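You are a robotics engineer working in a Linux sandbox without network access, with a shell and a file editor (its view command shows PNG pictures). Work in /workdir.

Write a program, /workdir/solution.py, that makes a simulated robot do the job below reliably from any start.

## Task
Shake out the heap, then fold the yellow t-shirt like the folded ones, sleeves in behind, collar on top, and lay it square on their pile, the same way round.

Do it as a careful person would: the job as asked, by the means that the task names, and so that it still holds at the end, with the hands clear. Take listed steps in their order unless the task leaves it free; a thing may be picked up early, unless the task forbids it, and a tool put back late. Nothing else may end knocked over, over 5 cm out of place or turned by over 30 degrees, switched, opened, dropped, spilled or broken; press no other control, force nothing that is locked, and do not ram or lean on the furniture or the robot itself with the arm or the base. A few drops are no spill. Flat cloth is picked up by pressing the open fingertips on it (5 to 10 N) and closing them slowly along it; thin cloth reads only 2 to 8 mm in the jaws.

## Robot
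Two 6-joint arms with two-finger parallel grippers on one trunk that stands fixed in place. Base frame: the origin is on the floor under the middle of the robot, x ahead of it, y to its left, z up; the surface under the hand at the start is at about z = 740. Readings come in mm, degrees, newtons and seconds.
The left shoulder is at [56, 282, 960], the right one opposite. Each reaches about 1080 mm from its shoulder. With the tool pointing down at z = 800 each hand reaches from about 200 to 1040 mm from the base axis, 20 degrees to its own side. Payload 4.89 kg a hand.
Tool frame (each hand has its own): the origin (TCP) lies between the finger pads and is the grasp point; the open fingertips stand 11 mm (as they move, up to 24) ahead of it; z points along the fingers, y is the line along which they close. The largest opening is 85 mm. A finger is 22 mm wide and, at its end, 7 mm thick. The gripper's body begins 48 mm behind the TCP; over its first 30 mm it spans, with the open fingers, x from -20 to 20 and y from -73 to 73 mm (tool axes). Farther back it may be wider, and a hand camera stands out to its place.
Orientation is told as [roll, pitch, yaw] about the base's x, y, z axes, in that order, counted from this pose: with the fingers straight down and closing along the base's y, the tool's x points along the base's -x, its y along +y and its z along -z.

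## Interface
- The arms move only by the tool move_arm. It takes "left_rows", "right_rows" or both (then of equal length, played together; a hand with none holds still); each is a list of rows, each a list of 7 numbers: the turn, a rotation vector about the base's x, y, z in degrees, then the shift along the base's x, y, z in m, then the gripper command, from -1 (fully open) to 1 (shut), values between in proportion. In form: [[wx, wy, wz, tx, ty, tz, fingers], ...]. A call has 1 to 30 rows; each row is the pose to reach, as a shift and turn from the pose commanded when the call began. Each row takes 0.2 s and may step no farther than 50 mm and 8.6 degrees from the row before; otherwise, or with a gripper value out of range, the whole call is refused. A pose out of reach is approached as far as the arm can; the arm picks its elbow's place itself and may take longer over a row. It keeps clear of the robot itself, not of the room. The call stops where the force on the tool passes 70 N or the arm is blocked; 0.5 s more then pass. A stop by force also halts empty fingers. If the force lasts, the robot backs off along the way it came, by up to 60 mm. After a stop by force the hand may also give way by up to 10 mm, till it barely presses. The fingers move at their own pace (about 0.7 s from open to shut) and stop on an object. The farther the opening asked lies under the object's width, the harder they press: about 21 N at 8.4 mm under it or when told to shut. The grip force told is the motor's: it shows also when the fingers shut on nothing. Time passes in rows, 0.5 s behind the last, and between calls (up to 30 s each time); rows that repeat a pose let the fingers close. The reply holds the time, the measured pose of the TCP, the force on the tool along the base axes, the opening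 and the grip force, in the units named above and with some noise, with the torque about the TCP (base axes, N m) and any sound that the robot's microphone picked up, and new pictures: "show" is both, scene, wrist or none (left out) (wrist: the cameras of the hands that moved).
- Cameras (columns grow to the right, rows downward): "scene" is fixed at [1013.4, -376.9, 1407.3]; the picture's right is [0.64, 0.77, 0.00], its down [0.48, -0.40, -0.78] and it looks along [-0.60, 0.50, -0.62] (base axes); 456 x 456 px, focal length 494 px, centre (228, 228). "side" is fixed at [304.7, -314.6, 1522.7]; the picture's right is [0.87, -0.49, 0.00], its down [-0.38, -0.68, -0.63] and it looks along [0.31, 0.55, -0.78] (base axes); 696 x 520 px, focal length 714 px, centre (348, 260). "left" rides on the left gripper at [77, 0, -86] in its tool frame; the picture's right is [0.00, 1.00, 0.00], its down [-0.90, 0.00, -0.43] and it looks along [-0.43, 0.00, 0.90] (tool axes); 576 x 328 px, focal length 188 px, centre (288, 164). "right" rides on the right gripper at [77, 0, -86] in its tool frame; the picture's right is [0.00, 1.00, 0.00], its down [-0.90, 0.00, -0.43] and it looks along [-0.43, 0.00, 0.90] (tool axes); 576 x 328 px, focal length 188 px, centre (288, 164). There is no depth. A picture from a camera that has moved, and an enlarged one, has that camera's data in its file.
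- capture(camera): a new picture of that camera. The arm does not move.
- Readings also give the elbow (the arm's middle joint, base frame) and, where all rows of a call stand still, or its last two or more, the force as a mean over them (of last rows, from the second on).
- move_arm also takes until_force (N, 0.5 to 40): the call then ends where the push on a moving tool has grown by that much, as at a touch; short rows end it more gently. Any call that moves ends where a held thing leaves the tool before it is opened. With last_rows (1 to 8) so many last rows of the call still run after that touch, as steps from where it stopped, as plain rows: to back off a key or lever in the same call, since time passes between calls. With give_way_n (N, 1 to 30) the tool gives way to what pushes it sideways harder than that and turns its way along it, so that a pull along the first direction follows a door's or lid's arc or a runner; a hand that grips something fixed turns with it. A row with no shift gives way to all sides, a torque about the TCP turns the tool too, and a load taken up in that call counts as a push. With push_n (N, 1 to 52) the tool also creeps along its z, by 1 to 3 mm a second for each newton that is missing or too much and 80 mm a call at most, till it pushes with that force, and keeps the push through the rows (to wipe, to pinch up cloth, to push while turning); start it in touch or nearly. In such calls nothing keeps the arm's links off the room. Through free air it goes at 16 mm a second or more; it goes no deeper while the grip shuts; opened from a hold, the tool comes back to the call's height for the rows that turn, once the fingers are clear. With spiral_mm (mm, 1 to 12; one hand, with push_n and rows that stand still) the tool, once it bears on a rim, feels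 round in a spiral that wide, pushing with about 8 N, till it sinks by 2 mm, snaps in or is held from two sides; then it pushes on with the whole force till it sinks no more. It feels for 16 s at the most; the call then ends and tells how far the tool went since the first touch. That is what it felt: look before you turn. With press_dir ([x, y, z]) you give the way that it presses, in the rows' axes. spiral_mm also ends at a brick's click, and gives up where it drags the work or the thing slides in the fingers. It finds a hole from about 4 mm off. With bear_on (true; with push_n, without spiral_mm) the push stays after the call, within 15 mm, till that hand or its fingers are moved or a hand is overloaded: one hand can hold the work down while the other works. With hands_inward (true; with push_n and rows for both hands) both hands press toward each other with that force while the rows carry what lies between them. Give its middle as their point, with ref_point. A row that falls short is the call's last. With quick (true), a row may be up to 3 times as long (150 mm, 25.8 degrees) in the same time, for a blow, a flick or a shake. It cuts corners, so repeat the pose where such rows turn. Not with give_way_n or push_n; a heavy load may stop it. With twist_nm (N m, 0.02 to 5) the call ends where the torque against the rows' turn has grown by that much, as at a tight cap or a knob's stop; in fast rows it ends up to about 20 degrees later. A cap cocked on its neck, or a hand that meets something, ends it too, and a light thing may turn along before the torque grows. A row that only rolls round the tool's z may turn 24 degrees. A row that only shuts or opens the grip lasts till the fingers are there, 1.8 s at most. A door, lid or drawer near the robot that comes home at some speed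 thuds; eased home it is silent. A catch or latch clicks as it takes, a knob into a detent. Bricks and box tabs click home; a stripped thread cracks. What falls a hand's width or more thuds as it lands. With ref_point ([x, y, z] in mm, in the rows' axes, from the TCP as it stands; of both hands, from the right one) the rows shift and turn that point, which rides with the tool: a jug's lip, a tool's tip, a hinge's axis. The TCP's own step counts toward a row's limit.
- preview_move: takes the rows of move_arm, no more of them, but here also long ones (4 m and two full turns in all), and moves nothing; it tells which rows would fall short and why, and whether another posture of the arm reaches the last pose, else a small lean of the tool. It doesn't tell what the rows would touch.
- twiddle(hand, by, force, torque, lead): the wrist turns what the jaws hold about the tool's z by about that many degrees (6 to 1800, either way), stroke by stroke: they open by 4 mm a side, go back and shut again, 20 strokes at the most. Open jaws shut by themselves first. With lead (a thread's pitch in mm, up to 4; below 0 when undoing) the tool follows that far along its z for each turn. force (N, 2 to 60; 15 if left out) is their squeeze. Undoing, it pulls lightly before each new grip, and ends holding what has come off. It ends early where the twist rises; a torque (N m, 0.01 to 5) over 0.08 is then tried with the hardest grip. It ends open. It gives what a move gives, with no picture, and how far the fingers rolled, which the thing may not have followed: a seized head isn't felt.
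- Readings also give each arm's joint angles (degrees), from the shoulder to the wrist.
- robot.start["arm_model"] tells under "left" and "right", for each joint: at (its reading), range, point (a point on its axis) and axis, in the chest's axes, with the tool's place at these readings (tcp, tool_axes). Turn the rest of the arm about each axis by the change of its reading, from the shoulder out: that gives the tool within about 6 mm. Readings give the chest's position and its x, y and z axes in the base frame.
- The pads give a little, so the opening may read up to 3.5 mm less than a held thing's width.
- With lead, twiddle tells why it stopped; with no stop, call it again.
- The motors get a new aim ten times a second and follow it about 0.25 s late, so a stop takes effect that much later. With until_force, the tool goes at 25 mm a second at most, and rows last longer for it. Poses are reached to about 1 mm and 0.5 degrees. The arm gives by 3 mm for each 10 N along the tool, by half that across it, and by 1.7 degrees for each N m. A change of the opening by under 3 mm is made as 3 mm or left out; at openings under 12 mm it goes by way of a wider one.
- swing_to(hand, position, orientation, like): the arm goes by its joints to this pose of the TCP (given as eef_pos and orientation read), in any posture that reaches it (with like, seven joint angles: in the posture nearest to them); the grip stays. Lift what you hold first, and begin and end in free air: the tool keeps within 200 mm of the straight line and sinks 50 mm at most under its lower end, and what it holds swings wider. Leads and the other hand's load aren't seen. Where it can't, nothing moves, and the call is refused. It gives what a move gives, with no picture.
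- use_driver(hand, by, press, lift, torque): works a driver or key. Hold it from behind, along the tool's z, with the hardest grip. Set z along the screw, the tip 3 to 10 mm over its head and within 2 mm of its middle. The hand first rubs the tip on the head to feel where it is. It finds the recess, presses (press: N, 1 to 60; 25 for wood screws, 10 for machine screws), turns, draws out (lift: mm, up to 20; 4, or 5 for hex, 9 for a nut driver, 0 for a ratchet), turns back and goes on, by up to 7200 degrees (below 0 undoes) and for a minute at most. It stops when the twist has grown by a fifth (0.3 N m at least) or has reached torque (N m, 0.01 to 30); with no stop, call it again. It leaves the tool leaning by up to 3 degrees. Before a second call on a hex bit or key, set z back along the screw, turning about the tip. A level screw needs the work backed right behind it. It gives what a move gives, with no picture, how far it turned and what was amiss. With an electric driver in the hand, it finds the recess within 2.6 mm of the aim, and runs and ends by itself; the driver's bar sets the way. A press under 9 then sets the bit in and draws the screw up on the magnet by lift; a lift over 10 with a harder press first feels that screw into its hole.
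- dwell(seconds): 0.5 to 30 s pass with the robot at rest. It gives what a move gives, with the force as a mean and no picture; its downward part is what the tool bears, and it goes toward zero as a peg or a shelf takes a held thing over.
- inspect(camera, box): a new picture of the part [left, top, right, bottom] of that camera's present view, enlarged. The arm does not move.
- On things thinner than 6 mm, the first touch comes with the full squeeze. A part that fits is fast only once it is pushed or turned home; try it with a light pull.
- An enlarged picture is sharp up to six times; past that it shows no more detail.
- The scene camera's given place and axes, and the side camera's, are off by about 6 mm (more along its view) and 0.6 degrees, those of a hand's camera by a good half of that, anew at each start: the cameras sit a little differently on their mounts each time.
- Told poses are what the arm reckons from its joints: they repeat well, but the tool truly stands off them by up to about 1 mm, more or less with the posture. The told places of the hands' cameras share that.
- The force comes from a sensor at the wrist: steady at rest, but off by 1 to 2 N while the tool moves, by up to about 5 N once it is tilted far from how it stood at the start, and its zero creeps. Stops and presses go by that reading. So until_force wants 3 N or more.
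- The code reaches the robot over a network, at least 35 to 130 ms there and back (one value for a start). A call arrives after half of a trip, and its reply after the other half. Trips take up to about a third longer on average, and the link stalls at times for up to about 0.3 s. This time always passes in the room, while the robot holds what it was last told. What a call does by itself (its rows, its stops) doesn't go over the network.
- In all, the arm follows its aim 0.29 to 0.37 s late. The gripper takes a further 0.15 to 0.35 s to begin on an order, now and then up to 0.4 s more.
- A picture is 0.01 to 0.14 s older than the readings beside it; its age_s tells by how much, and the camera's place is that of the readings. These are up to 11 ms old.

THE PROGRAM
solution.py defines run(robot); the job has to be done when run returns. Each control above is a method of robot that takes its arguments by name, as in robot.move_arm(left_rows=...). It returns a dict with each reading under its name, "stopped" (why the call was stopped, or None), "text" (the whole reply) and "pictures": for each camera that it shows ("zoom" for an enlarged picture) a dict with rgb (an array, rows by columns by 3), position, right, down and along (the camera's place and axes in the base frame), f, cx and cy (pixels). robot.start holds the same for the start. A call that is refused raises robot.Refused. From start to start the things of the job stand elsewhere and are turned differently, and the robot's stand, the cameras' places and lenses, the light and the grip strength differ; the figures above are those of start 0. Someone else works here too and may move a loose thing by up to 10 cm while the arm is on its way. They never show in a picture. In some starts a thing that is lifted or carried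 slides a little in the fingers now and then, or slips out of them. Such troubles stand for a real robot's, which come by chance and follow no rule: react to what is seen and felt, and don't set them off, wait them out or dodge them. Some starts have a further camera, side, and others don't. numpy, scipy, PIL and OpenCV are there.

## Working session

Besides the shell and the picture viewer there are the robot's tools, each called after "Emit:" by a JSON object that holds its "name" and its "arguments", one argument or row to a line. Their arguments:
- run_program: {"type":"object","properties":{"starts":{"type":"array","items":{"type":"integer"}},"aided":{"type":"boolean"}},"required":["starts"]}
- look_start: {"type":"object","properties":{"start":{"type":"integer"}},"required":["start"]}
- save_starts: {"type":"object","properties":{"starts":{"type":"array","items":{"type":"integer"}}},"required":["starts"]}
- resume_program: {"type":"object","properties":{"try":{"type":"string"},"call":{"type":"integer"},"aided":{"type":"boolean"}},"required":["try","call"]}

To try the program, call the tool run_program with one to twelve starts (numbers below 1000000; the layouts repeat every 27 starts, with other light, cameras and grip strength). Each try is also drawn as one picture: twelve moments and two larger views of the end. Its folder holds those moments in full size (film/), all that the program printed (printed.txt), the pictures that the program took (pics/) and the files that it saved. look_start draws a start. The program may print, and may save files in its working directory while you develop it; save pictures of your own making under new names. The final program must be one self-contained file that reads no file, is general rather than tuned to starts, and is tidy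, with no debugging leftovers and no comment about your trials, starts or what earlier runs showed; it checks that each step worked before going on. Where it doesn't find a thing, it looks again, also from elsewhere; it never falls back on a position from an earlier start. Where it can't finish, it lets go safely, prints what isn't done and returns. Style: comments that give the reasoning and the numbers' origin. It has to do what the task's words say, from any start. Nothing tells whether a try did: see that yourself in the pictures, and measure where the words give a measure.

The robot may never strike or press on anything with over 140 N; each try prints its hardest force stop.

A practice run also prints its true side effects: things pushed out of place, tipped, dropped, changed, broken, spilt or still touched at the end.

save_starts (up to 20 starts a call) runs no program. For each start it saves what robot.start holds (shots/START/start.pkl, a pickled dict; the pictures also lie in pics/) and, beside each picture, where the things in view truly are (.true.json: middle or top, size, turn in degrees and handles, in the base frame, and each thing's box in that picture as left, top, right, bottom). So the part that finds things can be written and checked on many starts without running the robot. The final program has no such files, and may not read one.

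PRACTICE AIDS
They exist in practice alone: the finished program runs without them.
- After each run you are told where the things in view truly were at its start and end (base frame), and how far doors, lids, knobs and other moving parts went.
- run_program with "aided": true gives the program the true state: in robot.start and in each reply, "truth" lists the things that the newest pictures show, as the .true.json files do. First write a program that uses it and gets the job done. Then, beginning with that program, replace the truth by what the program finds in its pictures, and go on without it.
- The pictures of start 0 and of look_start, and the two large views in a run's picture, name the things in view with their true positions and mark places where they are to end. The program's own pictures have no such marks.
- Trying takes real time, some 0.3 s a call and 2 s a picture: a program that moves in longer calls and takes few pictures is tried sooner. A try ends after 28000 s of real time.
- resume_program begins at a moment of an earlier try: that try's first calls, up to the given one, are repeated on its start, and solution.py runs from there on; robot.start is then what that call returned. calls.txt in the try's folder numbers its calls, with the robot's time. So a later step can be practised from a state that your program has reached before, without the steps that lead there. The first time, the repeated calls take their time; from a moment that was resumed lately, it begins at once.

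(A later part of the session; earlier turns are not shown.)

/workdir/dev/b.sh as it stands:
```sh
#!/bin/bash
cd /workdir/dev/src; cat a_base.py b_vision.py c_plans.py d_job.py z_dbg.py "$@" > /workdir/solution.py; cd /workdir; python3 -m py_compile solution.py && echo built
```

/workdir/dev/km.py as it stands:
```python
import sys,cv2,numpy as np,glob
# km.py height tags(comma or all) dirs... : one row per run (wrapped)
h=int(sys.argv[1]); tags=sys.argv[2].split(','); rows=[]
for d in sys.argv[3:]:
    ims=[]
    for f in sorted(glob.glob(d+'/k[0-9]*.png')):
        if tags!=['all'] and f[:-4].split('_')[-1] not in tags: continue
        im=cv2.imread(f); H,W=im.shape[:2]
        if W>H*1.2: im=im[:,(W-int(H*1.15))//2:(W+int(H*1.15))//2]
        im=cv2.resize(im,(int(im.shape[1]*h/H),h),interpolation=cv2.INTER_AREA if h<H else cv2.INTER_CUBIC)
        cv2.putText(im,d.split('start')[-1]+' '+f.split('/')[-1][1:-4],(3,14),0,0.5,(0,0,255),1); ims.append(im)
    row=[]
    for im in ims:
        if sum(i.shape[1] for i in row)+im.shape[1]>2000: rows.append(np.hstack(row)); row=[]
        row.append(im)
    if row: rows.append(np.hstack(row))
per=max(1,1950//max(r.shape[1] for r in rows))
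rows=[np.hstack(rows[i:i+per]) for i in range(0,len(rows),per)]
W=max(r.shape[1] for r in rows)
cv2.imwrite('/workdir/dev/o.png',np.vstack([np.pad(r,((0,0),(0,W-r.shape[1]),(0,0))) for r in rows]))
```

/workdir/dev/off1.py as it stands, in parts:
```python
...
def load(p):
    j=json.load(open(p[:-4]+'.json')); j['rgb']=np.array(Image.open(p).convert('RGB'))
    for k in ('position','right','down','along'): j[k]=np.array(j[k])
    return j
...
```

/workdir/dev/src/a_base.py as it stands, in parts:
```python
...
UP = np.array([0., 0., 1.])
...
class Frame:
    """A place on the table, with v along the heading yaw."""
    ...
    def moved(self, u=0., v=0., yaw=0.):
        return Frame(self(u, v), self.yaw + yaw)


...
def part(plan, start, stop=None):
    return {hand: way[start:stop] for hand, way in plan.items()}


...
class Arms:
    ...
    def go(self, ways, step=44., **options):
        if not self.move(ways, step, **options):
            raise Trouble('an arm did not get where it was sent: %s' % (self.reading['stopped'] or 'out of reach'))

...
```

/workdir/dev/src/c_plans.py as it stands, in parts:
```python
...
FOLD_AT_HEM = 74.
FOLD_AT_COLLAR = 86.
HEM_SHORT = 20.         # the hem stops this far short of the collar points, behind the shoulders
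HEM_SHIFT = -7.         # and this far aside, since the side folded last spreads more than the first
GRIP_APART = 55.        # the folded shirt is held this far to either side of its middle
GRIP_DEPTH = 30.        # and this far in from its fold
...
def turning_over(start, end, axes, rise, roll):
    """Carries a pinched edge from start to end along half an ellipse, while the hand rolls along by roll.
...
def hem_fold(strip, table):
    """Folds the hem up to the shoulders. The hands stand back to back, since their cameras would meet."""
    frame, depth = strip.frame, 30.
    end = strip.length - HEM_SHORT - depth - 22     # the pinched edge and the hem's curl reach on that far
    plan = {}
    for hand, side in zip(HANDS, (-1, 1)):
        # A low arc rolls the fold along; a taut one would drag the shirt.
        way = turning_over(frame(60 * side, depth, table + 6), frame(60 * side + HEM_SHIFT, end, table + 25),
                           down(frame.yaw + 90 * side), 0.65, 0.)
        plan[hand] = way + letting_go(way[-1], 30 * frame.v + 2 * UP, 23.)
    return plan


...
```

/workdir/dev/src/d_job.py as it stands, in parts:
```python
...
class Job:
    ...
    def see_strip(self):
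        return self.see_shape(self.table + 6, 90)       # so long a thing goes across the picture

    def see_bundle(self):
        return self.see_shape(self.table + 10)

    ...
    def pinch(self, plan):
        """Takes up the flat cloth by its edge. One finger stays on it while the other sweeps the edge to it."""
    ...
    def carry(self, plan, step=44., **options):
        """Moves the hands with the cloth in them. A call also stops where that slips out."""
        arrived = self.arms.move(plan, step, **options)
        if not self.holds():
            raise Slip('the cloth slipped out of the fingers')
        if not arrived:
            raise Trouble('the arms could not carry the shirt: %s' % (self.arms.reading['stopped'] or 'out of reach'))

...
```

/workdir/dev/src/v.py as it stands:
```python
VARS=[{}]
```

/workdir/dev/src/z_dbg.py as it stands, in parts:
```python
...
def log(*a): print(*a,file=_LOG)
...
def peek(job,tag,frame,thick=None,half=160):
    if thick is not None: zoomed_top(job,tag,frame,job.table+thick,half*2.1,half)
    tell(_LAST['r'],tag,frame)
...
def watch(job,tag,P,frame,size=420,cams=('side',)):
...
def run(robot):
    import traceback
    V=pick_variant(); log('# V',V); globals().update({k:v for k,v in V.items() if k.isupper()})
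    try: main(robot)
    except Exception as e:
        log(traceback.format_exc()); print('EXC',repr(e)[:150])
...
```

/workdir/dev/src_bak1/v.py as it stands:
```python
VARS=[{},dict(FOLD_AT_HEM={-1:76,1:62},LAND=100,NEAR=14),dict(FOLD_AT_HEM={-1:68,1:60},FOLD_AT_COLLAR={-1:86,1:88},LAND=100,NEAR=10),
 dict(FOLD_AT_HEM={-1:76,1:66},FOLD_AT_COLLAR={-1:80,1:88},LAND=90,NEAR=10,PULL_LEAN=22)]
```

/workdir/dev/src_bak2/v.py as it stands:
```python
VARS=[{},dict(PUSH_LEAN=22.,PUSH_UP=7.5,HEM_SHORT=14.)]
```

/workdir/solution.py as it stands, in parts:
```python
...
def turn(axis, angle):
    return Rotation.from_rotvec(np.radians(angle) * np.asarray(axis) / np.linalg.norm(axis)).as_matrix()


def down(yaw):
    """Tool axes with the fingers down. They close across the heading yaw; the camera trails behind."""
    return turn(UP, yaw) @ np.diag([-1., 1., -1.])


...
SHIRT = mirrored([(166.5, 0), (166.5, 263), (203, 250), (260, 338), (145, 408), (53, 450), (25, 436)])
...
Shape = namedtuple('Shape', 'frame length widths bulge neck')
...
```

View /workdir/dev/o.png

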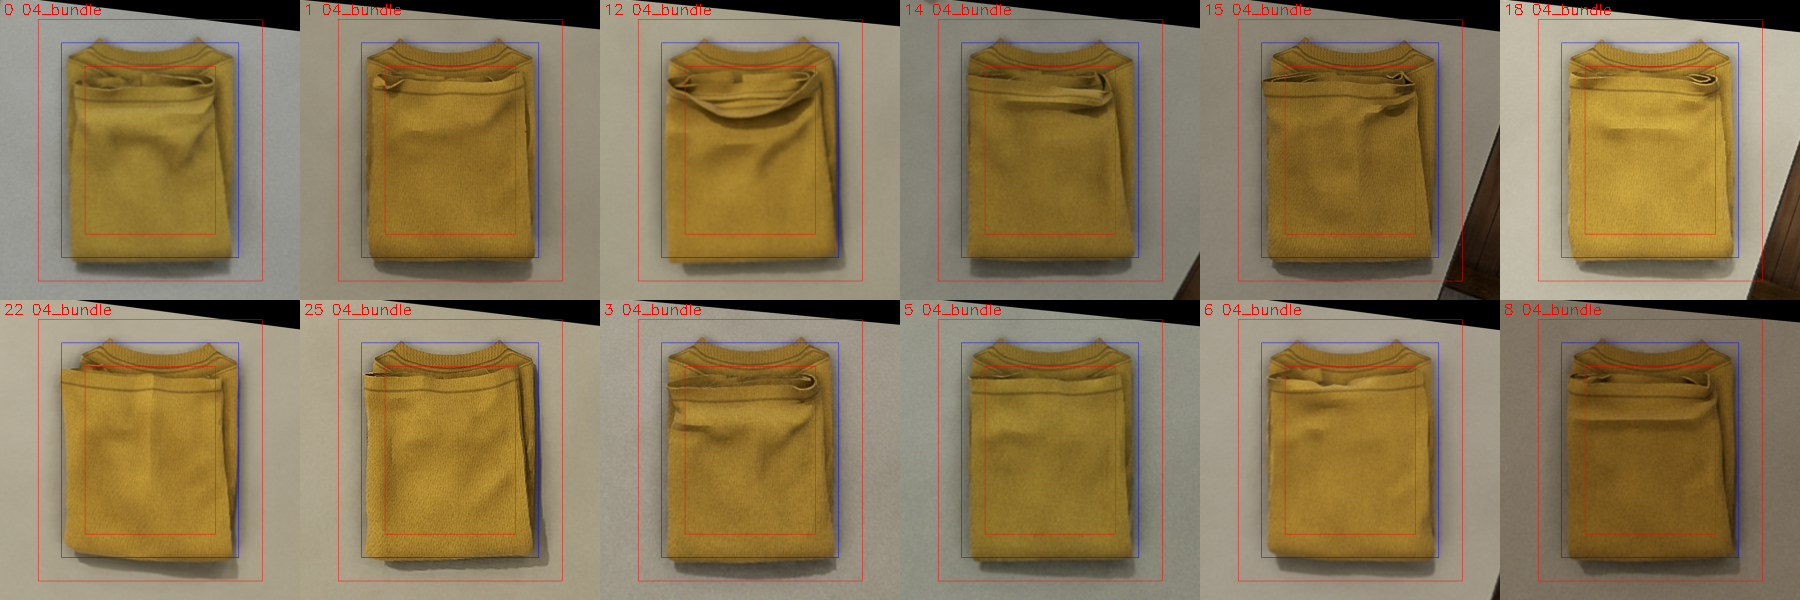

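```bash
cd /workdir; sed -n '48,66p' runs/035_start22/calls.txt | cut -c1-150; ls runs/035_start22/pics | grep -c side; grep "# mount" runs/035_start22/log.txt; python3 -c "
import json;print(json.load(open('runs/035_start22/pics/000_side.json')))"; cat dev/src/t9.py | head -40
```

```text
48 96.2 s move_arm
49 96.3 s capture
50 97.7 s move_arm
51 97.8 s capture
52 97.8 s inspect
53 101.1 s move_arm
54 101.1 s capture
55 102.3 s move_arm
56 105.4 s move_arm
57 109.8 s move_arm
58 113.2 s move_arm
59 116.9 s move_arm
60 116.9 s capture
61 120.0 s move_arm
62 120.0 s capture
63 122.4 s move_arm
64 122.4 s capture
65 124.8 s move_arm
66 126.8 s move_arm
2
# mount [-0.7  0.5  0.9  0.5 -0.1 -0. ] 0.97 740.17
{'position': [398.1, -585.5, 1262.2], 'right': [0.9616, -0.2745, 0.0], 'down': [-0.1252, -0.4385, -0.89], 'along': [0.2443, 0.8558, -0.456], 'f': 714.3, 'cx': 348.0, 'cy': 260.0, 'age_s': 0.083}
def main(robot):
    self=Job(robot); arms=self.arms; rng=np.random.default_rng(start_no())
    arms.travel({'left':PARK},900)
    combos=[(d,f) for d in (18,24,30,36,42) for f in (6,9)]*3
    rng.shuffle(combos)
    for i,(d,f) in enumerate(combos[:28]):
        side=(-1,1)[i%2]
        r=robot.capture(camera='scene'); t=truth(r,'yellow'); S=true_shirt(r)
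        c=S.local(np.array(t['own_corners'])[:2]); c=c[np.argmax(side*c[:,0])]
        out=side*S.u; P=S(c[0]-side*d,c[1]+25,743); gap=d+12.
        W=lambda gaps,lift:{'right':[Pose(P+out*g/2+lift*UP,down(S.yaw),g) for g in gaps]}
        arms.travel({'right':W([gap],40)['right'][0]},790)
        arms.go(W([gap],3),step=20)
        arms.go(W([gap]*3+list(np.linspace(gap,0,8)[1:])+[0,0],3),push_n=f,press_dir=[0,0,-1])
        g0=arms.gap('right')
        arms.go({'right':[Pose(P+20*UP,down(S.yaw),0),Pose(P+out*(d-4)+8*UP,down(S.yaw),0)]},step=15)
        g1=arms.gap('right')
        arms.go({'right':[arms.shifted('right',0.,30)]*4+[arms.shifted('right',50*UP+out*10,30)]},step=25)
        log('P',i,side,d,f,g0,g1,'corner',c)
```

```bash
cd /workdir/dev/src; cat > t12.py <<'E'
def main(robot):
    self=Job(robot); arms=self.arms; self.mount=np.array([-0.7,0.5,0.9,0.5,-0.1,0.]); self.table=740.17
    self.shirt=Frame((560,40),49)
    strip=self.see_strip(); plan=hem_fold(strip,self.table); F=strip.frame
    self.pinch(plan); watch(self,'pinch',F(0,40,750),F,300)
    n=len(plan['left'])-3
    for a,b in ((1,4),(4,7),(7,10),(10,13),(13,16),(16,n)):
        self.carry(part(plan,a,b)); P=(plan['left'][b-1].tip+plan['right'][b-1].tip)/2
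        watch(self,'c%d'%b,P-30*UP,F,300)
    self.arms.go({hand:[way[-3]]*4 for hand,way in plan.items()},step=14); watch(self,'open',P,F,300)
    self.arms.go({hand:way[-2:] for hand,way in plan.items()},step=14); watch(self,'off',P,F,300)
    self.shirt=self.shirt.moved(v=110); self.see_bundle(); peek(self,'bundle',self.shirt,10)
E
../b.sh v.py t12.py
```

```text
built
```

Emit:
{"name": "resume_program", "arguments": {
  "try": "runs/035_start22",
  "call": 49,
  "aided": true
}}

```text
start 22: the program ran to its end; ended at 122 s after 35 calls; force stops 0; side effects: none; picture: runs/036_start22/film.png
truly, at the start (base frame, mm): yellow t-shirt middle [641.0, 28.0, 742.0], its own corners (two of the hem, then the upper outer ends) [[613.0, -256.0, 742.0], [363.0, -36.0, 742.0], [527.0, 281.0, 743.0], [907.0, -53.0, 743.0]], the middle of its top edge [775.0, 180.0, 742.0], 100% lying open; folded green t-shirt middle [823.0, -303.0, 771.0], turned -44.0 degrees; folded blue t-shirt middle [836.0, -301.0, 750.0], turned -47.0 degrees
truly, at the end (base frame, mm): yellow t-shirt middle [634.0, 119.0, 753.0], its own corners (two of the hem, then the upper outer ends) [[696.0, 188.0, 746.0], [677.0, 205.0, 755.0], [680.0, 103.0, 756.0], [615.0, 165.0, 759.0]], the middle of its top edge [716.0, 210.0, 742.0], 27% lying open
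```

```bash
cd /workdir; python3 dev/km.py 380 all runs/036_start22; grep " W " runs/036_start22/log.txt | cut -c1-80
```

```text
   W pinch hem [3, 12, 764] [-17, 12, 764] slv [44, 324, 759] [-45, 327, 768] ne
   W c4 hem [-2, 50, 816] [-16, 43, 818] slv [44, 324, 759] [-45, 327, 768] neck
   W c7 hem [-3, 112, 859] [-18, 102, 860] slv [44, 324, 759] [-45, 327, 768] ne
   W c10 hem [-4, 193, 881] [-18, 178, 880] slv [44, 324, 759] [-45, 327, 768] n
   W c13 hem [-4, 274, 876] [-20, 260, 874] slv [44, 324, 759] [-45, 327, 768] n
   W c16 hem [-7, 343, 845] [-20, 327, 845] slv [44, 324, 759] [-45, 327, 768] n
   W c20 hem [-5, 385, 781] [-22, 369, 782] slv [45, 325, 754] [-44, 331, 758] n
   W open hem [-6, 389, 779] [-24, 399, 759] slv [44, 324, 755] [-44, 328, 758] 
   W off hem [1, 400, 747] [-24, 400, 755] slv [45, 325, 756] [-45, 329, 759] ne
   W bundle hem [-1, 79, 746] [-27, 79, 755] slv [44, 5, 756] [-46, 8, 759] neck
```

View /workdir/dev/o.png

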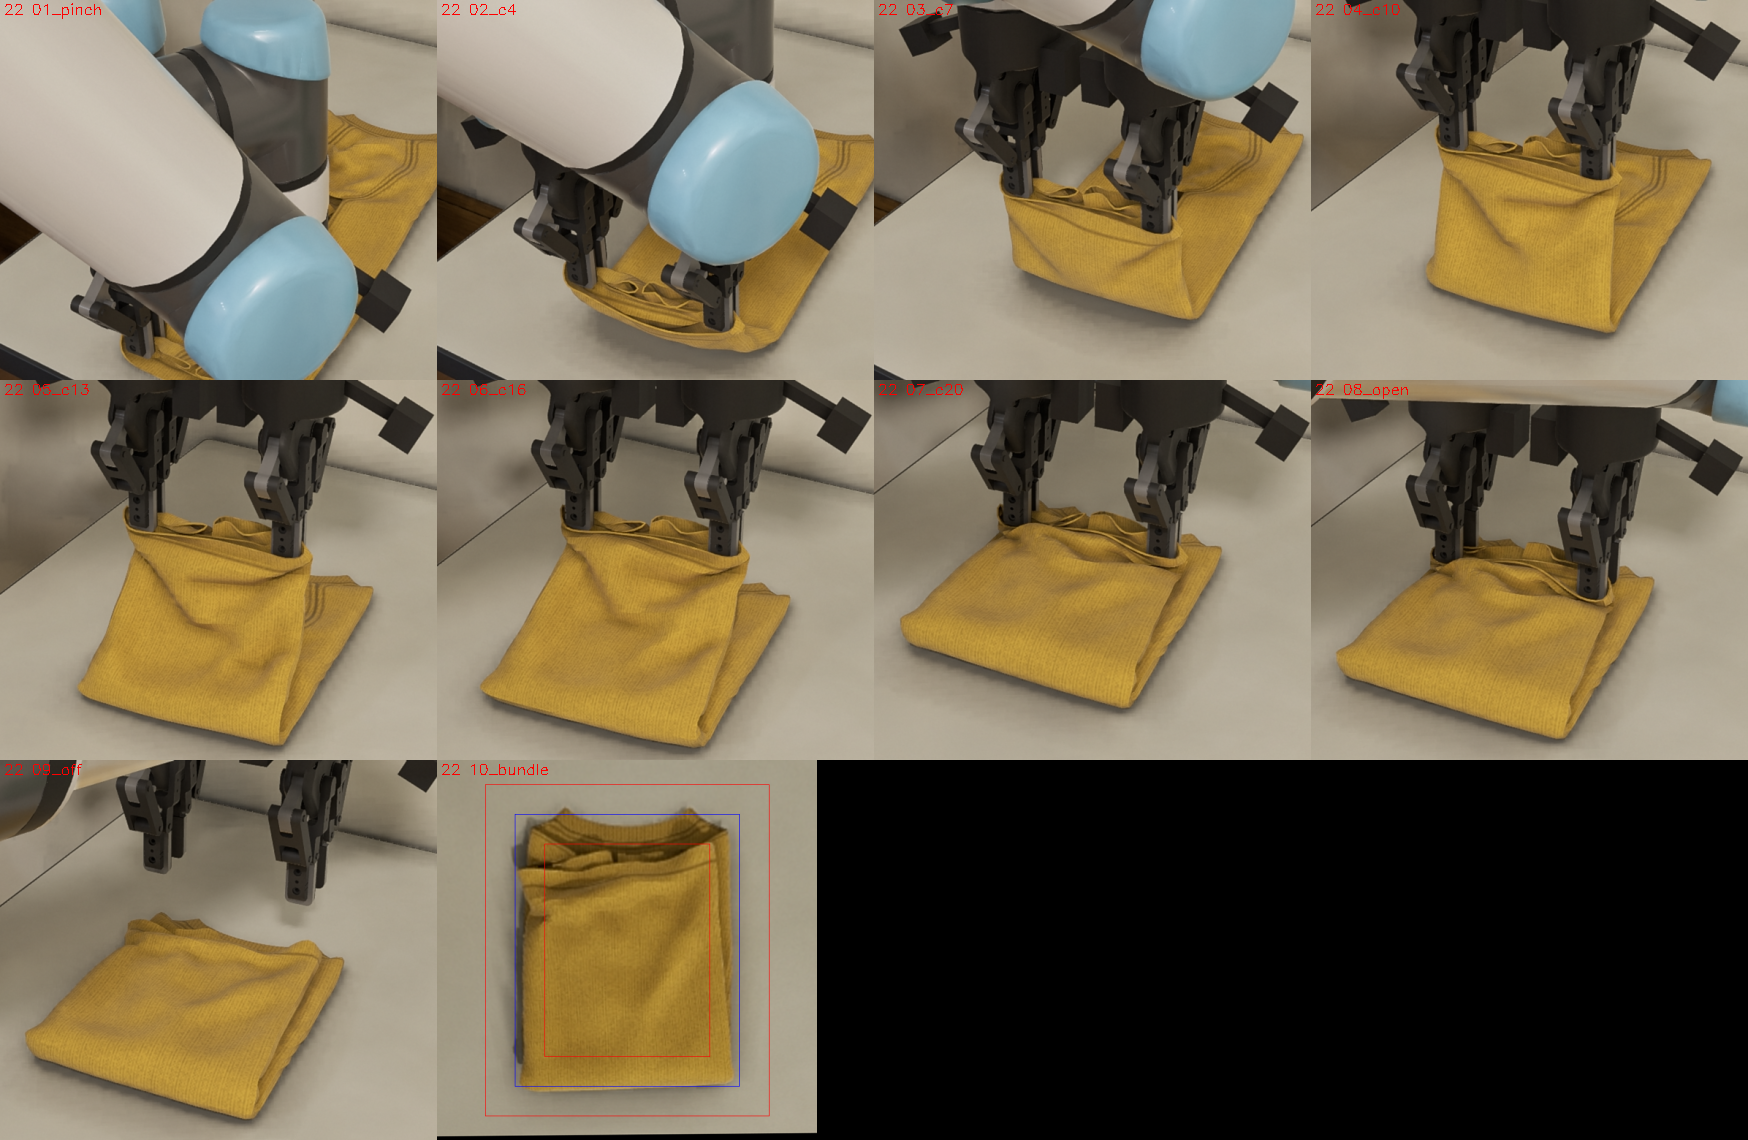

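```bash
cd /workdir/dev/src; python3 - <<'E'
p='c_plans.py'; s=open(p).read()
s=s.replace("HEM_SHIFT = -7. ","HEM_SHIFT = -3. ")
s=s.replace("GRIP_APART = 55. ","HEM_APART = 60.\nHEM_LEAN = 0.\nGRIP_APART = 55. ")
s=s.replace('''        way = turning_over(frame(60 * side, depth, table + 6), frame(60 * side + HEM_SHIFT, end, table + 25),
                           down(frame.yaw + 90 * side), 0.65, 0.)''','''        way = turning_over(frame(HEM_APART * side, depth, table + 6), frame(HEM_APART * side + HEM_SHIFT, end, table + 25),
                           turn(frame.v, HEM_LEAN * side) @ down(frame.yaw + 90 * side), 0.65, 0.)''')
open(p,'w').write(s)
p='z_dbg.py'; s=open(p).read()
s=s.replace("    try: main(robot)","    globals()['HALF_FOLDED']=np.r_[SHIRT[:9], [(-FOLD_AT_COLLAR, 433), (-FOLD_AT_HEM - 6, 0)]]\n    try: main(robot)")
open(p,'w').write(s)
E
echo 'VARS=[dict(FOLD_AT_HEM=68.),dict(FOLD_AT_HEM=62.,HEM_APART=50.,HEM_LEAN=5.)]' > v.py; ../b.sh v.py
python3 - <<'E'
exec(open('/workdir/solution.py').read().split('# ======================================================== DEBUG')[0])
HEM_LEAN=5.;HEM_APART=50.
p=hem_fold(Shape(Frame((400,0),0),443,None,0,0),740)
for h in p: print(h,p[h][0].tip,p[h][0].tip-130*p[h][0].axes[:,2])
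E
```

```text
built
left [430.  50. 746.] [430.          61.33024656 875.50531075]
right [430. -50. 746.] [430.         -61.33024656 875.50531075]
```

Emit:
{"name": "run_program", "arguments": {
  "starts": [2,4,9,13,20,22,34,37,38,43,49,52],
  "aided": true
}}

```text
start 2: the program ran to its end; ended at 212 s after 103 calls; force stops 0; side effects: none; picture: runs/037_start2/film.png
truly, at the start (base frame, mm): yellow t-shirt middle [574.0, -29.0, 742.0], its own corners (two of the hem, then the upper outer ends) [[562.0, -314.0, 742.0], [300.0, -109.0, 742.0], [446.0, 217.0, 743.0], [843.0, -94.0, 743.0]], the middle of its top edge [699.0, 131.0, 742.0], 100% lying open; folded green t-shirt middle [793.0, -417.0, 771.0], turned -30.0 degrees; folded blue t-shirt middle [801.0, -407.0, 750.0], turned -33.0 degrees
truly, at the end (base frame, mm): yellow t-shirt middle [791.0, -418.0, 795.0], its own corners (two of the hem, then the upper outer ends) [[803.0, -340.0, 783.0], [868.0, -374.0, 786.0], [798.0, -343.0, 802.0], [854.0, -391.0, 791.0]], the middle of its top edge [860.0, -315.0, 777.0], 29% lying open; folded green t-shirt middle [792.0, -412.0, 771.0], turned -33.0 degrees; folded blue t-shirt middle [800.0, -402.0, 750.0], turned -33.0 degrees
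Measured: the shirt lies within 8 mm of the edges of the pile, 14 mm of its size and 1 degrees of its direction, and sticks out by 2 mm
Done: the shirt lies folded on the pile.

start 4: the program ran to its end; ended at 222 s after 101 calls; force stops 0; side effects: none; picture: runs/037_start4/film.png
truly, at the start (base frame, mm): yellow t-shirt middle [645.0, -82.0, 742.0], its own corners (two of the hem, then the upper outer ends) [[601.0, -364.0, 742.0], [364.0, -130.0, 742.0], [545.0, 177.0, 743.0], [905.0, -177.0, 742.0]], the middle of its top edge [787.0, 63.0, 742.0], 100% lying open; folded green t-shirt middle [807.0, -448.0, 771.0], turned -44.0 degrees; folded blue t-shirt middle [819.0, -445.0, 750.0], turned -46.0 degrees
truly, at the end (base frame, mm): yellow t-shirt middle [797.0, -452.0, 797.0], its own corners (two of the hem, then the upper outer ends) [[820.0, -383.0, 783.0], [866.0, -425.0, 785.0], [794.0, -364.0, 800.0], [872.0, -436.0, 792.0]], the middle of its top edge [890.0, -366.0, 778.0], 27% lying open; folded green t-shirt middle [803.0, -446.0, 771.0], turned -46.0 degrees; folded blue t-shirt middle [815.0, -443.0, 750.0], turned -46.0 degrees
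Measured: the shirt lies within 9 mm of the edges of the pile, 16 mm of its size and 2 degrees of its direction, and sticks out by 3 mm
Done: the shirt lies folded on the pile.

start 9: the program ran to its end; ended at 220 s after 101 calls; force stops 0; side effects: none; picture: runs/037_start9/film.png
truly, at the start (base frame, mm): yellow t-shirt middle [622.0, -125.0, 742.0], its own corners (two of the hem, then the upper outer ends) [[556.0, -403.0, 742.0], [338.0, -152.0, 742.0], [543.0, 140.0, 743.0], [873.0, -241.0, 742.0]], the middle of its top edge [775.0, 7.0, 742.0], 100% lying open; folded green t-shirt middle [850.0, -467.0, 771.0], turned -51.0 degrees; folded blue t-shirt middle [867.0, -471.0, 750.0], turned -54.0 degrees
truly, at the end (base frame, mm): yellow t-shirt middle [833.0, -472.0, 796.0], its own corners (two of the hem, then the upper outer ends) [[874.0, -401.0, 788.0], [894.0, -458.0, 785.0], [852.0, -402.0, 804.0], [901.0, -475.0, 789.0]], the middle of its top edge [938.0, -392.0, 777.0], 29% lying open; folded green t-shirt middle [844.0, -466.0, 771.0], turned -53.0 degrees; folded blue t-shirt middle [860.0, -469.0, 750.0], turned -53.0 degrees
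Measured: the shirt lies within 9 mm of the edges of the pile, 13 mm of its size and 3 degrees of its direction, and sticks out by 1 mm
Done: the shirt lies folded on the pile.

start 13: the program ran to its end; ended at 211 s after 101 calls; force stops 0; side effects: none; picture: runs/037_start13/film.png
truly, at the start (base frame, mm): yellow t-shirt middle [623.0, 27.0, 742.0], its own corners (two of the hem, then the upper outer ends) [[599.0, -258.0, 742.0], [346.0, -42.0, 742.0], [505.0, 278.0, 743.0], [889.0, -50.0, 743.0]], the middle of its top edge [754.0, 181.0, 742.0], 100% lying open; folded green t-shirt middle [837.0, -404.0, 771.0], turned -48.0 degrees; folded blue t-shirt middle [852.0, -406.0, 750.0], turned -51.0 degrees
truly, at the end (base frame, mm): yellow t-shirt middle [821.0, -411.0, 797.0], its own corners (two of the hem, then the upper outer ends) [[841.0, -308.0, 783.0], [879.0, -386.0, 783.0], [839.0, -337.0, 805.0], [894.0, -411.0, 795.0]], the middle of its top edge [922.0, -333.0, 778.0], 28% lying open; folded green t-shirt middle [828.0, -406.0, 771.0], turned -50.0 degrees; folded blue t-shirt middle [843.0, -407.0, 750.0], turned -50.0 degrees
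Measured: the shirt lies within 11 mm of the edges of the pile, 17 mm of its size and 1 degrees of its direction, and sticks out by 3 mm
Done: the shirt lies folded on the pile.

start 20: the program ran to its end; ended at 212 s after 101 calls; force stops 0; side effects: none; picture: runs/037_start20/film.png
truly, at the start (base frame, mm): yellow t-shirt middle [625.0, 52.0, 742.0], its own corners (two of the hem, then the upper outer ends) [[576.0, -229.0, 742.0], [343.0, 10.0, 742.0], [531.0, 313.0, 743.0], [884.0, -48.0, 743.0]], the middle of its top edge [770.0, 194.0, 742.0], 100% lying open; folded green t-shirt middle [843.0, -354.0, 771.0], turned -42.0 degrees; folded blue t-shirt middle [856.0, -349.0, 750.0], turned -45.0 degrees
truly, at the end (base frame, mm): yellow t-shirt middle [823.0, -365.0, 795.0], its own corners (two of the hem, then the upper outer ends) [[849.0, -286.0, 785.0], [907.0, -361.0, 793.0], [831.0, -297.0, 796.0], [887.0, -358.0, 788.0]], the middle of its top edge [915.0, -267.0, 778.0], 30% lying open; folded green t-shirt middle [835.0, -355.0, 771.0], turned -44.0 degrees; folded blue t-shirt middle [847.0, -350.0, 750.0], turned -45.0 degrees
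Measured: the shirt lies within 9 mm of the edges of the pile, 14 mm of its size and 1 degrees of its direction, and sticks out by 2 mm
Done: the shirt lies folded on the pile.

start 22: the program ran to its end; ended at 178 s after 93 calls; force stops 0; side effects: none; picture: runs/037_start22/film.png
truly, at the start (base frame, mm): yellow t-shirt middle [641.0, 28.0, 742.0], its own corners (two of the hem, then the upper outer ends) [[613.0, -256.0, 742.0], [363.0, -36.0, 742.0], [527.0, 281.0, 743.0], [907.0, -53.0, 743.0]], the middle of its top edge [775.0, 180.0, 742.0], 100% lying open; folded green t-shirt middle [823.0, -303.0, 771.0], turned -44.0 degrees; folded blue t-shirt middle [836.0, -301.0, 750.0], turned -47.0 degrees
truly, at the end (base frame, mm): yellow t-shirt middle [813.0, -310.0, 797.0], its own corners (two of the hem, then the upper outer ends) [[842.0, -231.0, 786.0], [875.0, -277.0, 785.0], [828.0, -236.0, 805.0], [881.0, -306.0, 796.0]], the middle of its top edge [905.0, -233.0, 784.0], 28% lying open; folded green t-shirt middle [823.0, -303.0, 771.0], turned -44.0 degrees; folded blue t-shirt middle [836.0, -301.0, 750.0], turned -47.0 degrees
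Measured: the shirt lies within 11 mm of the edges of the pile, 15 mm of its size and 1 degrees of its direction, and sticks out by 2 mm
Done: the shirt lies folded on the pile.

start 34: the program ran to its end; ended at 185 s after 93 calls; force stops 0; side effects: none; picture: runs/037_start34/film.png
truly, at the start (base frame, mm): yellow t-shirt middle [627.0, -6.0, 742.0], its own corners (two of the hem, then the upper outer ends) [[588.0, -289.0, 742.0], [347.0, -59.0, 742.0], [524.0, 251.0, 743.0], [889.0, -98.0, 743.0]], the middle of its top edge [767.0, 140.0, 742.0], 100% lying open; folded green t-shirt middle [777.0, -338.0, 771.0], turned -44.0 degrees; folded blue t-shirt middle [791.0, -336.0, 750.0], turned -47.0 degrees
truly, at the end (base frame, mm): yellow t-shirt middle [775.0, -338.0, 798.0], its own corners (two of the hem, then the upper outer ends) [[791.0, -233.0, 786.0], [838.0, -302.0, 784.0], [776.0, -259.0, 810.0], [846.0, -318.0, 788.0]], the middle of its top edge [865.0, -258.0, 778.0], 27% lying open; folded green t-shirt middle [777.0, -338.0, 771.0], turned -44.0 degrees; folded blue t-shirt middle [791.0, -336.0, 750.0], turned -47.0 degrees
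Measured: the shirt lies within 13 mm of the edges of the pile, 14 mm of its size and 1 degrees of its direction, and sticks out by 2 mm
Done: the shirt lies folded on the pile.

start 37: the program ran to its end; ended at 206 s after 101 calls; force stops 0; side effects: none; picture: runs/037_start37/film.png
truly, at the start (base frame, mm): yellow t-shirt middle [611.0, 7.0, 742.0], its own corners (two of the hem, then the upper outer ends) [[583.0, -277.0, 742.0], [333.0, -57.0, 742.0], [497.0, 260.0, 743.0], [876.0, -73.0, 743.0]], the middle of its top edge [745.0, 160.0, 742.0], 100% lying open; folded green t-shirt middle [831.0, -405.0, 771.0], turned -33.0 degrees; folded blue t-shirt middle [840.0, -395.0, 750.0], turned -35.0 degrees
truly, at the end (base frame, mm): yellow t-shirt middle [824.0, -412.0, 797.0], its own corners (two of the hem, then the upper outer ends) [[826.0, -329.0, 785.0], [857.0, -374.0, 787.0], [826.0, -332.0, 803.0], [886.0, -376.0, 783.0]], the middle of its top edge [906.0, -317.0, 783.0], 29% lying open; folded green t-shirt middle [831.0, -401.0, 771.0], turned -34.0 degrees; folded blue t-shirt middle [839.0, -391.0, 750.0], turned -35.0 degrees
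Measured: the shirt lies within 9 mm of the edges of the pile, 16 mm of its size and 2 degrees of its direction, and sticks out by 3 mm
Done: the shirt lies folded on the pile.

start 38: the program ran to its end; ended at 181 s after 91 calls; force stops 0; side effects: none; picture: runs/037_start38/film.png
truly, at the start (base frame, mm): yellow t-shirt middle [615.0, -19.0, 742.0], its own corners (two of the hem, then the upper outer ends) [[574.0, -301.0, 742.0], [334.0, -70.0, 742.0], [512.0, 239.0, 743.0], [876.0, -111.0, 743.0]], the middle of its top edge [755.0, 127.0, 742.0], 100% lying open; folded green t-shirt middle [797.0, -353.0, 771.0], turned -42.0 degrees; folded blue t-shirt middle [810.0, -348.0, 750.0], turned -45.0 degrees
truly, at the end (base frame, mm): yellow t-shirt middle [792.0, -347.0, 796.0], its own corners (two of the hem, then the upper outer ends) [[753.0, -247.0, 749.0], [859.0, -312.0, 785.0], [800.0, -277.0, 788.0], [839.0, -286.0, 782.0]], the middle of its top edge [892.0, -278.0, 775.0], 30% lying open; folded green t-shirt middle [797.0, -353.0, 771.0], turned -42.0 degrees; folded blue t-shirt middle [810.0, -348.0, 750.0], turned -45.0 degrees
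Stopped: not neat: the shirt lies within 20 mm of the edges of the pile, 28 mm of its size and 3 degrees of its direction, and sticks out by 12 mm
Not done: laying it neatly on the pile, leaving the pile where it was

start 43: the program ran to its end; ended at 221 s after 101 calls; force stops 0; side effects: none; picture: runs/037_start43/film.png
truly, at the start (base frame, mm): yellow t-shirt middle [650.0, -88.0, 742.0], its own corners (two of the hem, then the upper outer ends) [[585.0, -366.0, 742.0], [366.0, -115.0, 742.0], [570.0, 178.0, 743.0], [902.0, -202.0, 743.0]], the middle of its top edge [802.0, 46.0, 742.0], 100% lying open; folded green t-shirt middle [880.0, -488.0, 771.0], turned -46.0 degrees; folded blue t-shirt middle [895.0, -488.0, 750.0], turned -49.0 degrees
truly, at the end (base frame, mm): yellow t-shirt middle [871.0, -492.0, 796.0], its own corners (two of the hem, then the upper outer ends) [[913.0, -406.0, 786.0], [926.0, -453.0, 793.0], [869.0, -422.0, 813.0], [946.0, -496.0, 798.0]], the middle of its top edge [967.0, -416.0, 781.0], 27% lying open; folded green t-shirt middle [875.0, -486.0, 771.0], turned -48.0 degrees; folded blue t-shirt middle [888.0, -486.0, 750.0], turned -48.0 degrees
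Measured: the shirt lies within 8 mm of the edges of the pile, 10 mm of its size and 1 degrees of its direction, and sticks out by 2 mm
Done: the shirt lies folded on the pile.

start 49: the program ran to its end; ended at 193 s after 93 calls; force stops 0; side effects: none; picture: runs/037_start49/film.png
truly, at the start (base frame, mm): yellow t-shirt middle [641.0, 28.0, 742.0], its own corners (two of the hem, then the upper outer ends) [[613.0, -256.0, 742.0], [363.0, -36.0, 742.0], [527.0, 281.0, 743.0], [907.0, -53.0, 743.0]], the middle of its top edge [775.0, 180.0, 742.0], 100% lying open; folded green t-shirt middle [823.0, -303.0, 771.0], turned -44.0 degrees; folded blue t-shirt middle [836.0, -301.0, 750.0], turned -47.0 degrees
truly, at the end (base frame, mm): yellow t-shirt middle [820.0, -305.0, 796.0], its own corners (two of the hem, then the upper outer ends) [[838.0, -211.0, 786.0], [887.0, -267.0, 786.0], [826.0, -226.0, 797.0], [885.0, -297.0, 797.0]], the middle of its top edge [905.0, -219.0, 780.0], 28% lying open; folded green t-shirt middle [823.0, -303.0, 771.0], turned -44.0 degrees; folded blue t-shirt middle [836.0, -301.0, 750.0], turned -47.0 degrees
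Measured: the shirt lies within 10 mm of the edges of the pile, 9 mm of its size and 1 degrees of its direction, and sticks out by 2 mm
Done: the shirt lies folded on the pile.

start 52: the program ran to its end; ended at 212 s after 102 calls; force stops 0; side effects: none; picture: runs/037_start52/film.png
truly, at the start (base frame, mm): yellow t-shirt middle [622.0, -55.0, 742.0], its own corners (two of the hem, then the upper outer ends) [[586.0, -338.0, 742.0], [342.0, -111.0, 742.0], [516.0, 201.0, 743.0], [885.0, -143.0, 743.0]], the middle of its top edge [760.0, 93.0, 742.0], 100% lying open; folded green t-shirt middle [855.0, -397.0, 771.0], turned -68.0 degrees; folded blue t-shirt middle [863.0, -398.0, 750.0], turned -70.0 degrees
truly, at the end (base frame, mm): yellow t-shirt middle [844.0, -396.0, 796.0], its own corners (two of the hem, then the upper outer ends) [[889.0, -333.0, 783.0], [914.0, -400.0, 785.0], [894.0, -338.0, 795.0], [925.0, -401.0, 784.0]], the middle of its top edge [966.0, -369.0, 773.0], 29% lying open; folded green t-shirt middle [848.0, -395.0, 771.0], turned -70.0 degrees; folded blue t-shirt middle [855.0, -396.0, 750.0], turned -70.0 degrees
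Measured: the shirt lies within 11 mm of the edges of the pile, 16 mm of its size and 1 degrees of its direction, and sticks out by 6 mm
Done: the shirt lies folded on the pile.
```

```bash
cd /workdir; cat > dev/st.py <<'E'
import sys,re,numpy as np
for d in sorted(sys.argv[1:],key=lambda d:int(d.split('start')[-1])):
    L=open(d+'/log.txt').read(); out=d.split('start')[-1].rjust(4)
    for tag in ('sleeves','bundle','hang','pile'):
        m=re.findall(r' W %s hem (\[.*?\]) (\[.*?\]) slv (\[.*?\]) (\[.*?\]) neck (\[.*?\]) top (\d+)'%tag,L)
        if m:
            a,b,c,e,n=map(eval,m[-1][:5]); out+=f" |{tag[0]} {a[0]:3d},{a[2]-740:<3d}{b[0]:4d},{b[2]-740:<3d}"+(f"n{n[0]:3d},{n[1]} t{m[-1][5]}" if tag=='pile' else '')
    sh=re.findall(r'# shape .*?length=(\S+) widths=\[\s*(\S+)\s+(\S+)\s*\] bulge=(\S+)',L); sh=[[round(float(x)) for x in s] for s in sh]
    before=L.split('# glimpse')[0].count('# shape')
    out+=f" strip{sh[0][1:]} b{sh[2][1:]} laid{sh[before]}" if len(sh)>before else ''
    print(out.replace(', ',' '))
E
python3 dev/st.py runs/037_start*;  python3 dev/st.py runs/035_start*; python3 dev/km.py 300 bundle,pile runs/037_start{2,4,9,13,20,22,34,37,38,43,49,52}
```

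```text
   2 |s   4,22    5,9   |b  10,5     3,18  |h -34,124  28,117 |p -33,43   41,46 n  1,120 t816 strip[142 180 2] b[166 172 3] laid[240 170 202 2]
   4 |s -11,18  -33,21  |b  40,9   -18,7   |h -33,121  19,117 |p -38,43   25,45 n  0,120 t817 strip[151 164 1] b[163 168 1] laid[242 164 191 3]
   9 |s  -6,25    2,10  |b  -7,5    -8,19  |h -34,121  15,126 |p -35,48   22,45 n -2,121 t816 strip[151 183 3] b[171 179 2] laid[243 178 194 1]
  13 |s -12,32    1,9   |b  66,13   -7,6   |h -63,115   5,125 |p -71,43   15,44 n  2,119 t820 strip[139 183 2] b[166 179 1] laid[244 170 193 3]
  20 |s  -6,19  -18,23  |b  -6,5   -35,8   |h -37,124  47,121 |p -37,45   56,54 n -2,121 t815 strip[160 183 3] b[178 178 1] laid[241 180 195 2]
  22 |s   4,24   -3,10  |b  13,4     1,13  |h -33,119  15,122 |p -36,46   20,45 n 12,109 t817 strip[153 175 1] b[167 174 2] laid[243 165 194 2]
  34 |s -21,22   21,14  |b -20,8    14,14  |h -63,97   14,117 |p -61,46   20,44 n 10,120 t819 strip[130 172 2] b[158 168 1] laid[242 162 190 2]
  37 |s -19,23   12,12  |b -12,7    19,16  |h -38,119  -9,139 |p -49,45    2,47 n 12,114 t818 strip[133 178 3] b[161 172 1] laid[246 168 194 3]
  38 |s -19,22   20,13  |b  -2,3    14,30  |h -105,111  10,119 |p -103,9    20,45 n 22,119 t824 strip[131 178 4] b[161 176 1] laid[242 160 224 12]
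  43 |s -19,23   14,16  |b -13,4     9,14  |h -34,102   6,111 |p -37,46    8,53 n  7,116 t819 strip[135 182 4] b[165 172 2] laid[238 168 188 2]
  49 |s -18,23   17,12  |b  -9,6    17,15  |h -48,111  18,116 |p -53,46   21,46 n  1,119 t817 strip[132 180 4] b[162 176 2] laid[236 165 198 2]
  52 |s  -4,21   18,10  |b -10,18   12,14  |h -41,119  21,120 |p -45,43   26,45 n 15,122 t823 strip[131 175 3] b[160 173 1] laid[244 161 201 6]
   0 |s   9,19  -14,22  |b  -5,9   -18,9   |h -36,113  28,121 |p -37,47   34,46 n  3,121 t818 strip[153 181 2] b[171 176 2] laid[238 171 195 2]
   1 |s   1,14  -14,18  |b   3,5   -18,6   |h -55,123  32,122 |p -58,47   39,48 n  6,118 t817 strip[164 184 3] b[179 178 1] laid[241 176 203 3]
   3 |s   3,18  -10,20  |b  -3,10  -18,13  |h -50,122  32,122 |p -52,45   33,47 n -1,122 t816 strip[162 177 2] b[174 174 3] laid[241 174 202 5]
   5 |s   8,21  -15,13  |b   1,8   -19,15  |h -54,128  31,120 |p -58,49   37,47 n -1,120 t814 strip[165 177 2] b[173 176 2] laid[245 174 214 2]
   6 |s  12,19  -12,18  |b   6,5   -45,13  |h -40,120  45,113 |p -39,47   48,45 n  5,119 t822 strip[166 178 2] b[176 174 2] laid[235 171 200 4]
   8 |s   1,18  -16,20  |b  -7,5   -38,10  |h -25,117  41,118 |p -28,45   51,46 n -2,115 t815 strip[159 179 2] b[175 176 2] laid[249 174 201 3]
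  12 |s  11,21  -20,16  |b  -6,4   -32,13  |h -36,116  44,124 |p -42,46   51,46 n  1,121 t818 strip[165 182 2] b[182 180 3] laid[246 179 202 3]
  14 |s   1,25  -12,17  |b  -8,5   -16,14  |h -62,111  25,121 |p -63,47   39,46 n  6,117 t818 strip[159 182 3] b[175 176 2] laid[243 177 196 4]
  15 |s   5,15  -15,19  |b  -1,7   -25,11  |h -52,122  36,120 |p -54,46   39,50 n -6,120 t817 strip[164 180 4] b[175 181 3] laid[246 174 194 2]
  18 |s   8,21  -14,14  |b  -2,4   -21,6   |h -35,118  30,122 |p -37,49   40,47 n  1,118 t818 strip[166 180 2] b[177 175 1] laid[242 178 190 3]
  22 |s  -3,17  -16,22  |b  -1,5   -69,12  |h -39,124  91,111 |p -39,46  115,44 n-14,115 t816 strip[162 180 4] b[176 181 11] laid[249 169 238 3]
  25 |s   9,21  -12,18  |b   5,4   -24,5   |h -52,115  56,117 |p -56,46   67,44 n -4,117 t816 strip[166 179 4] b[178 179 3] laid[236 175 217 3]
```

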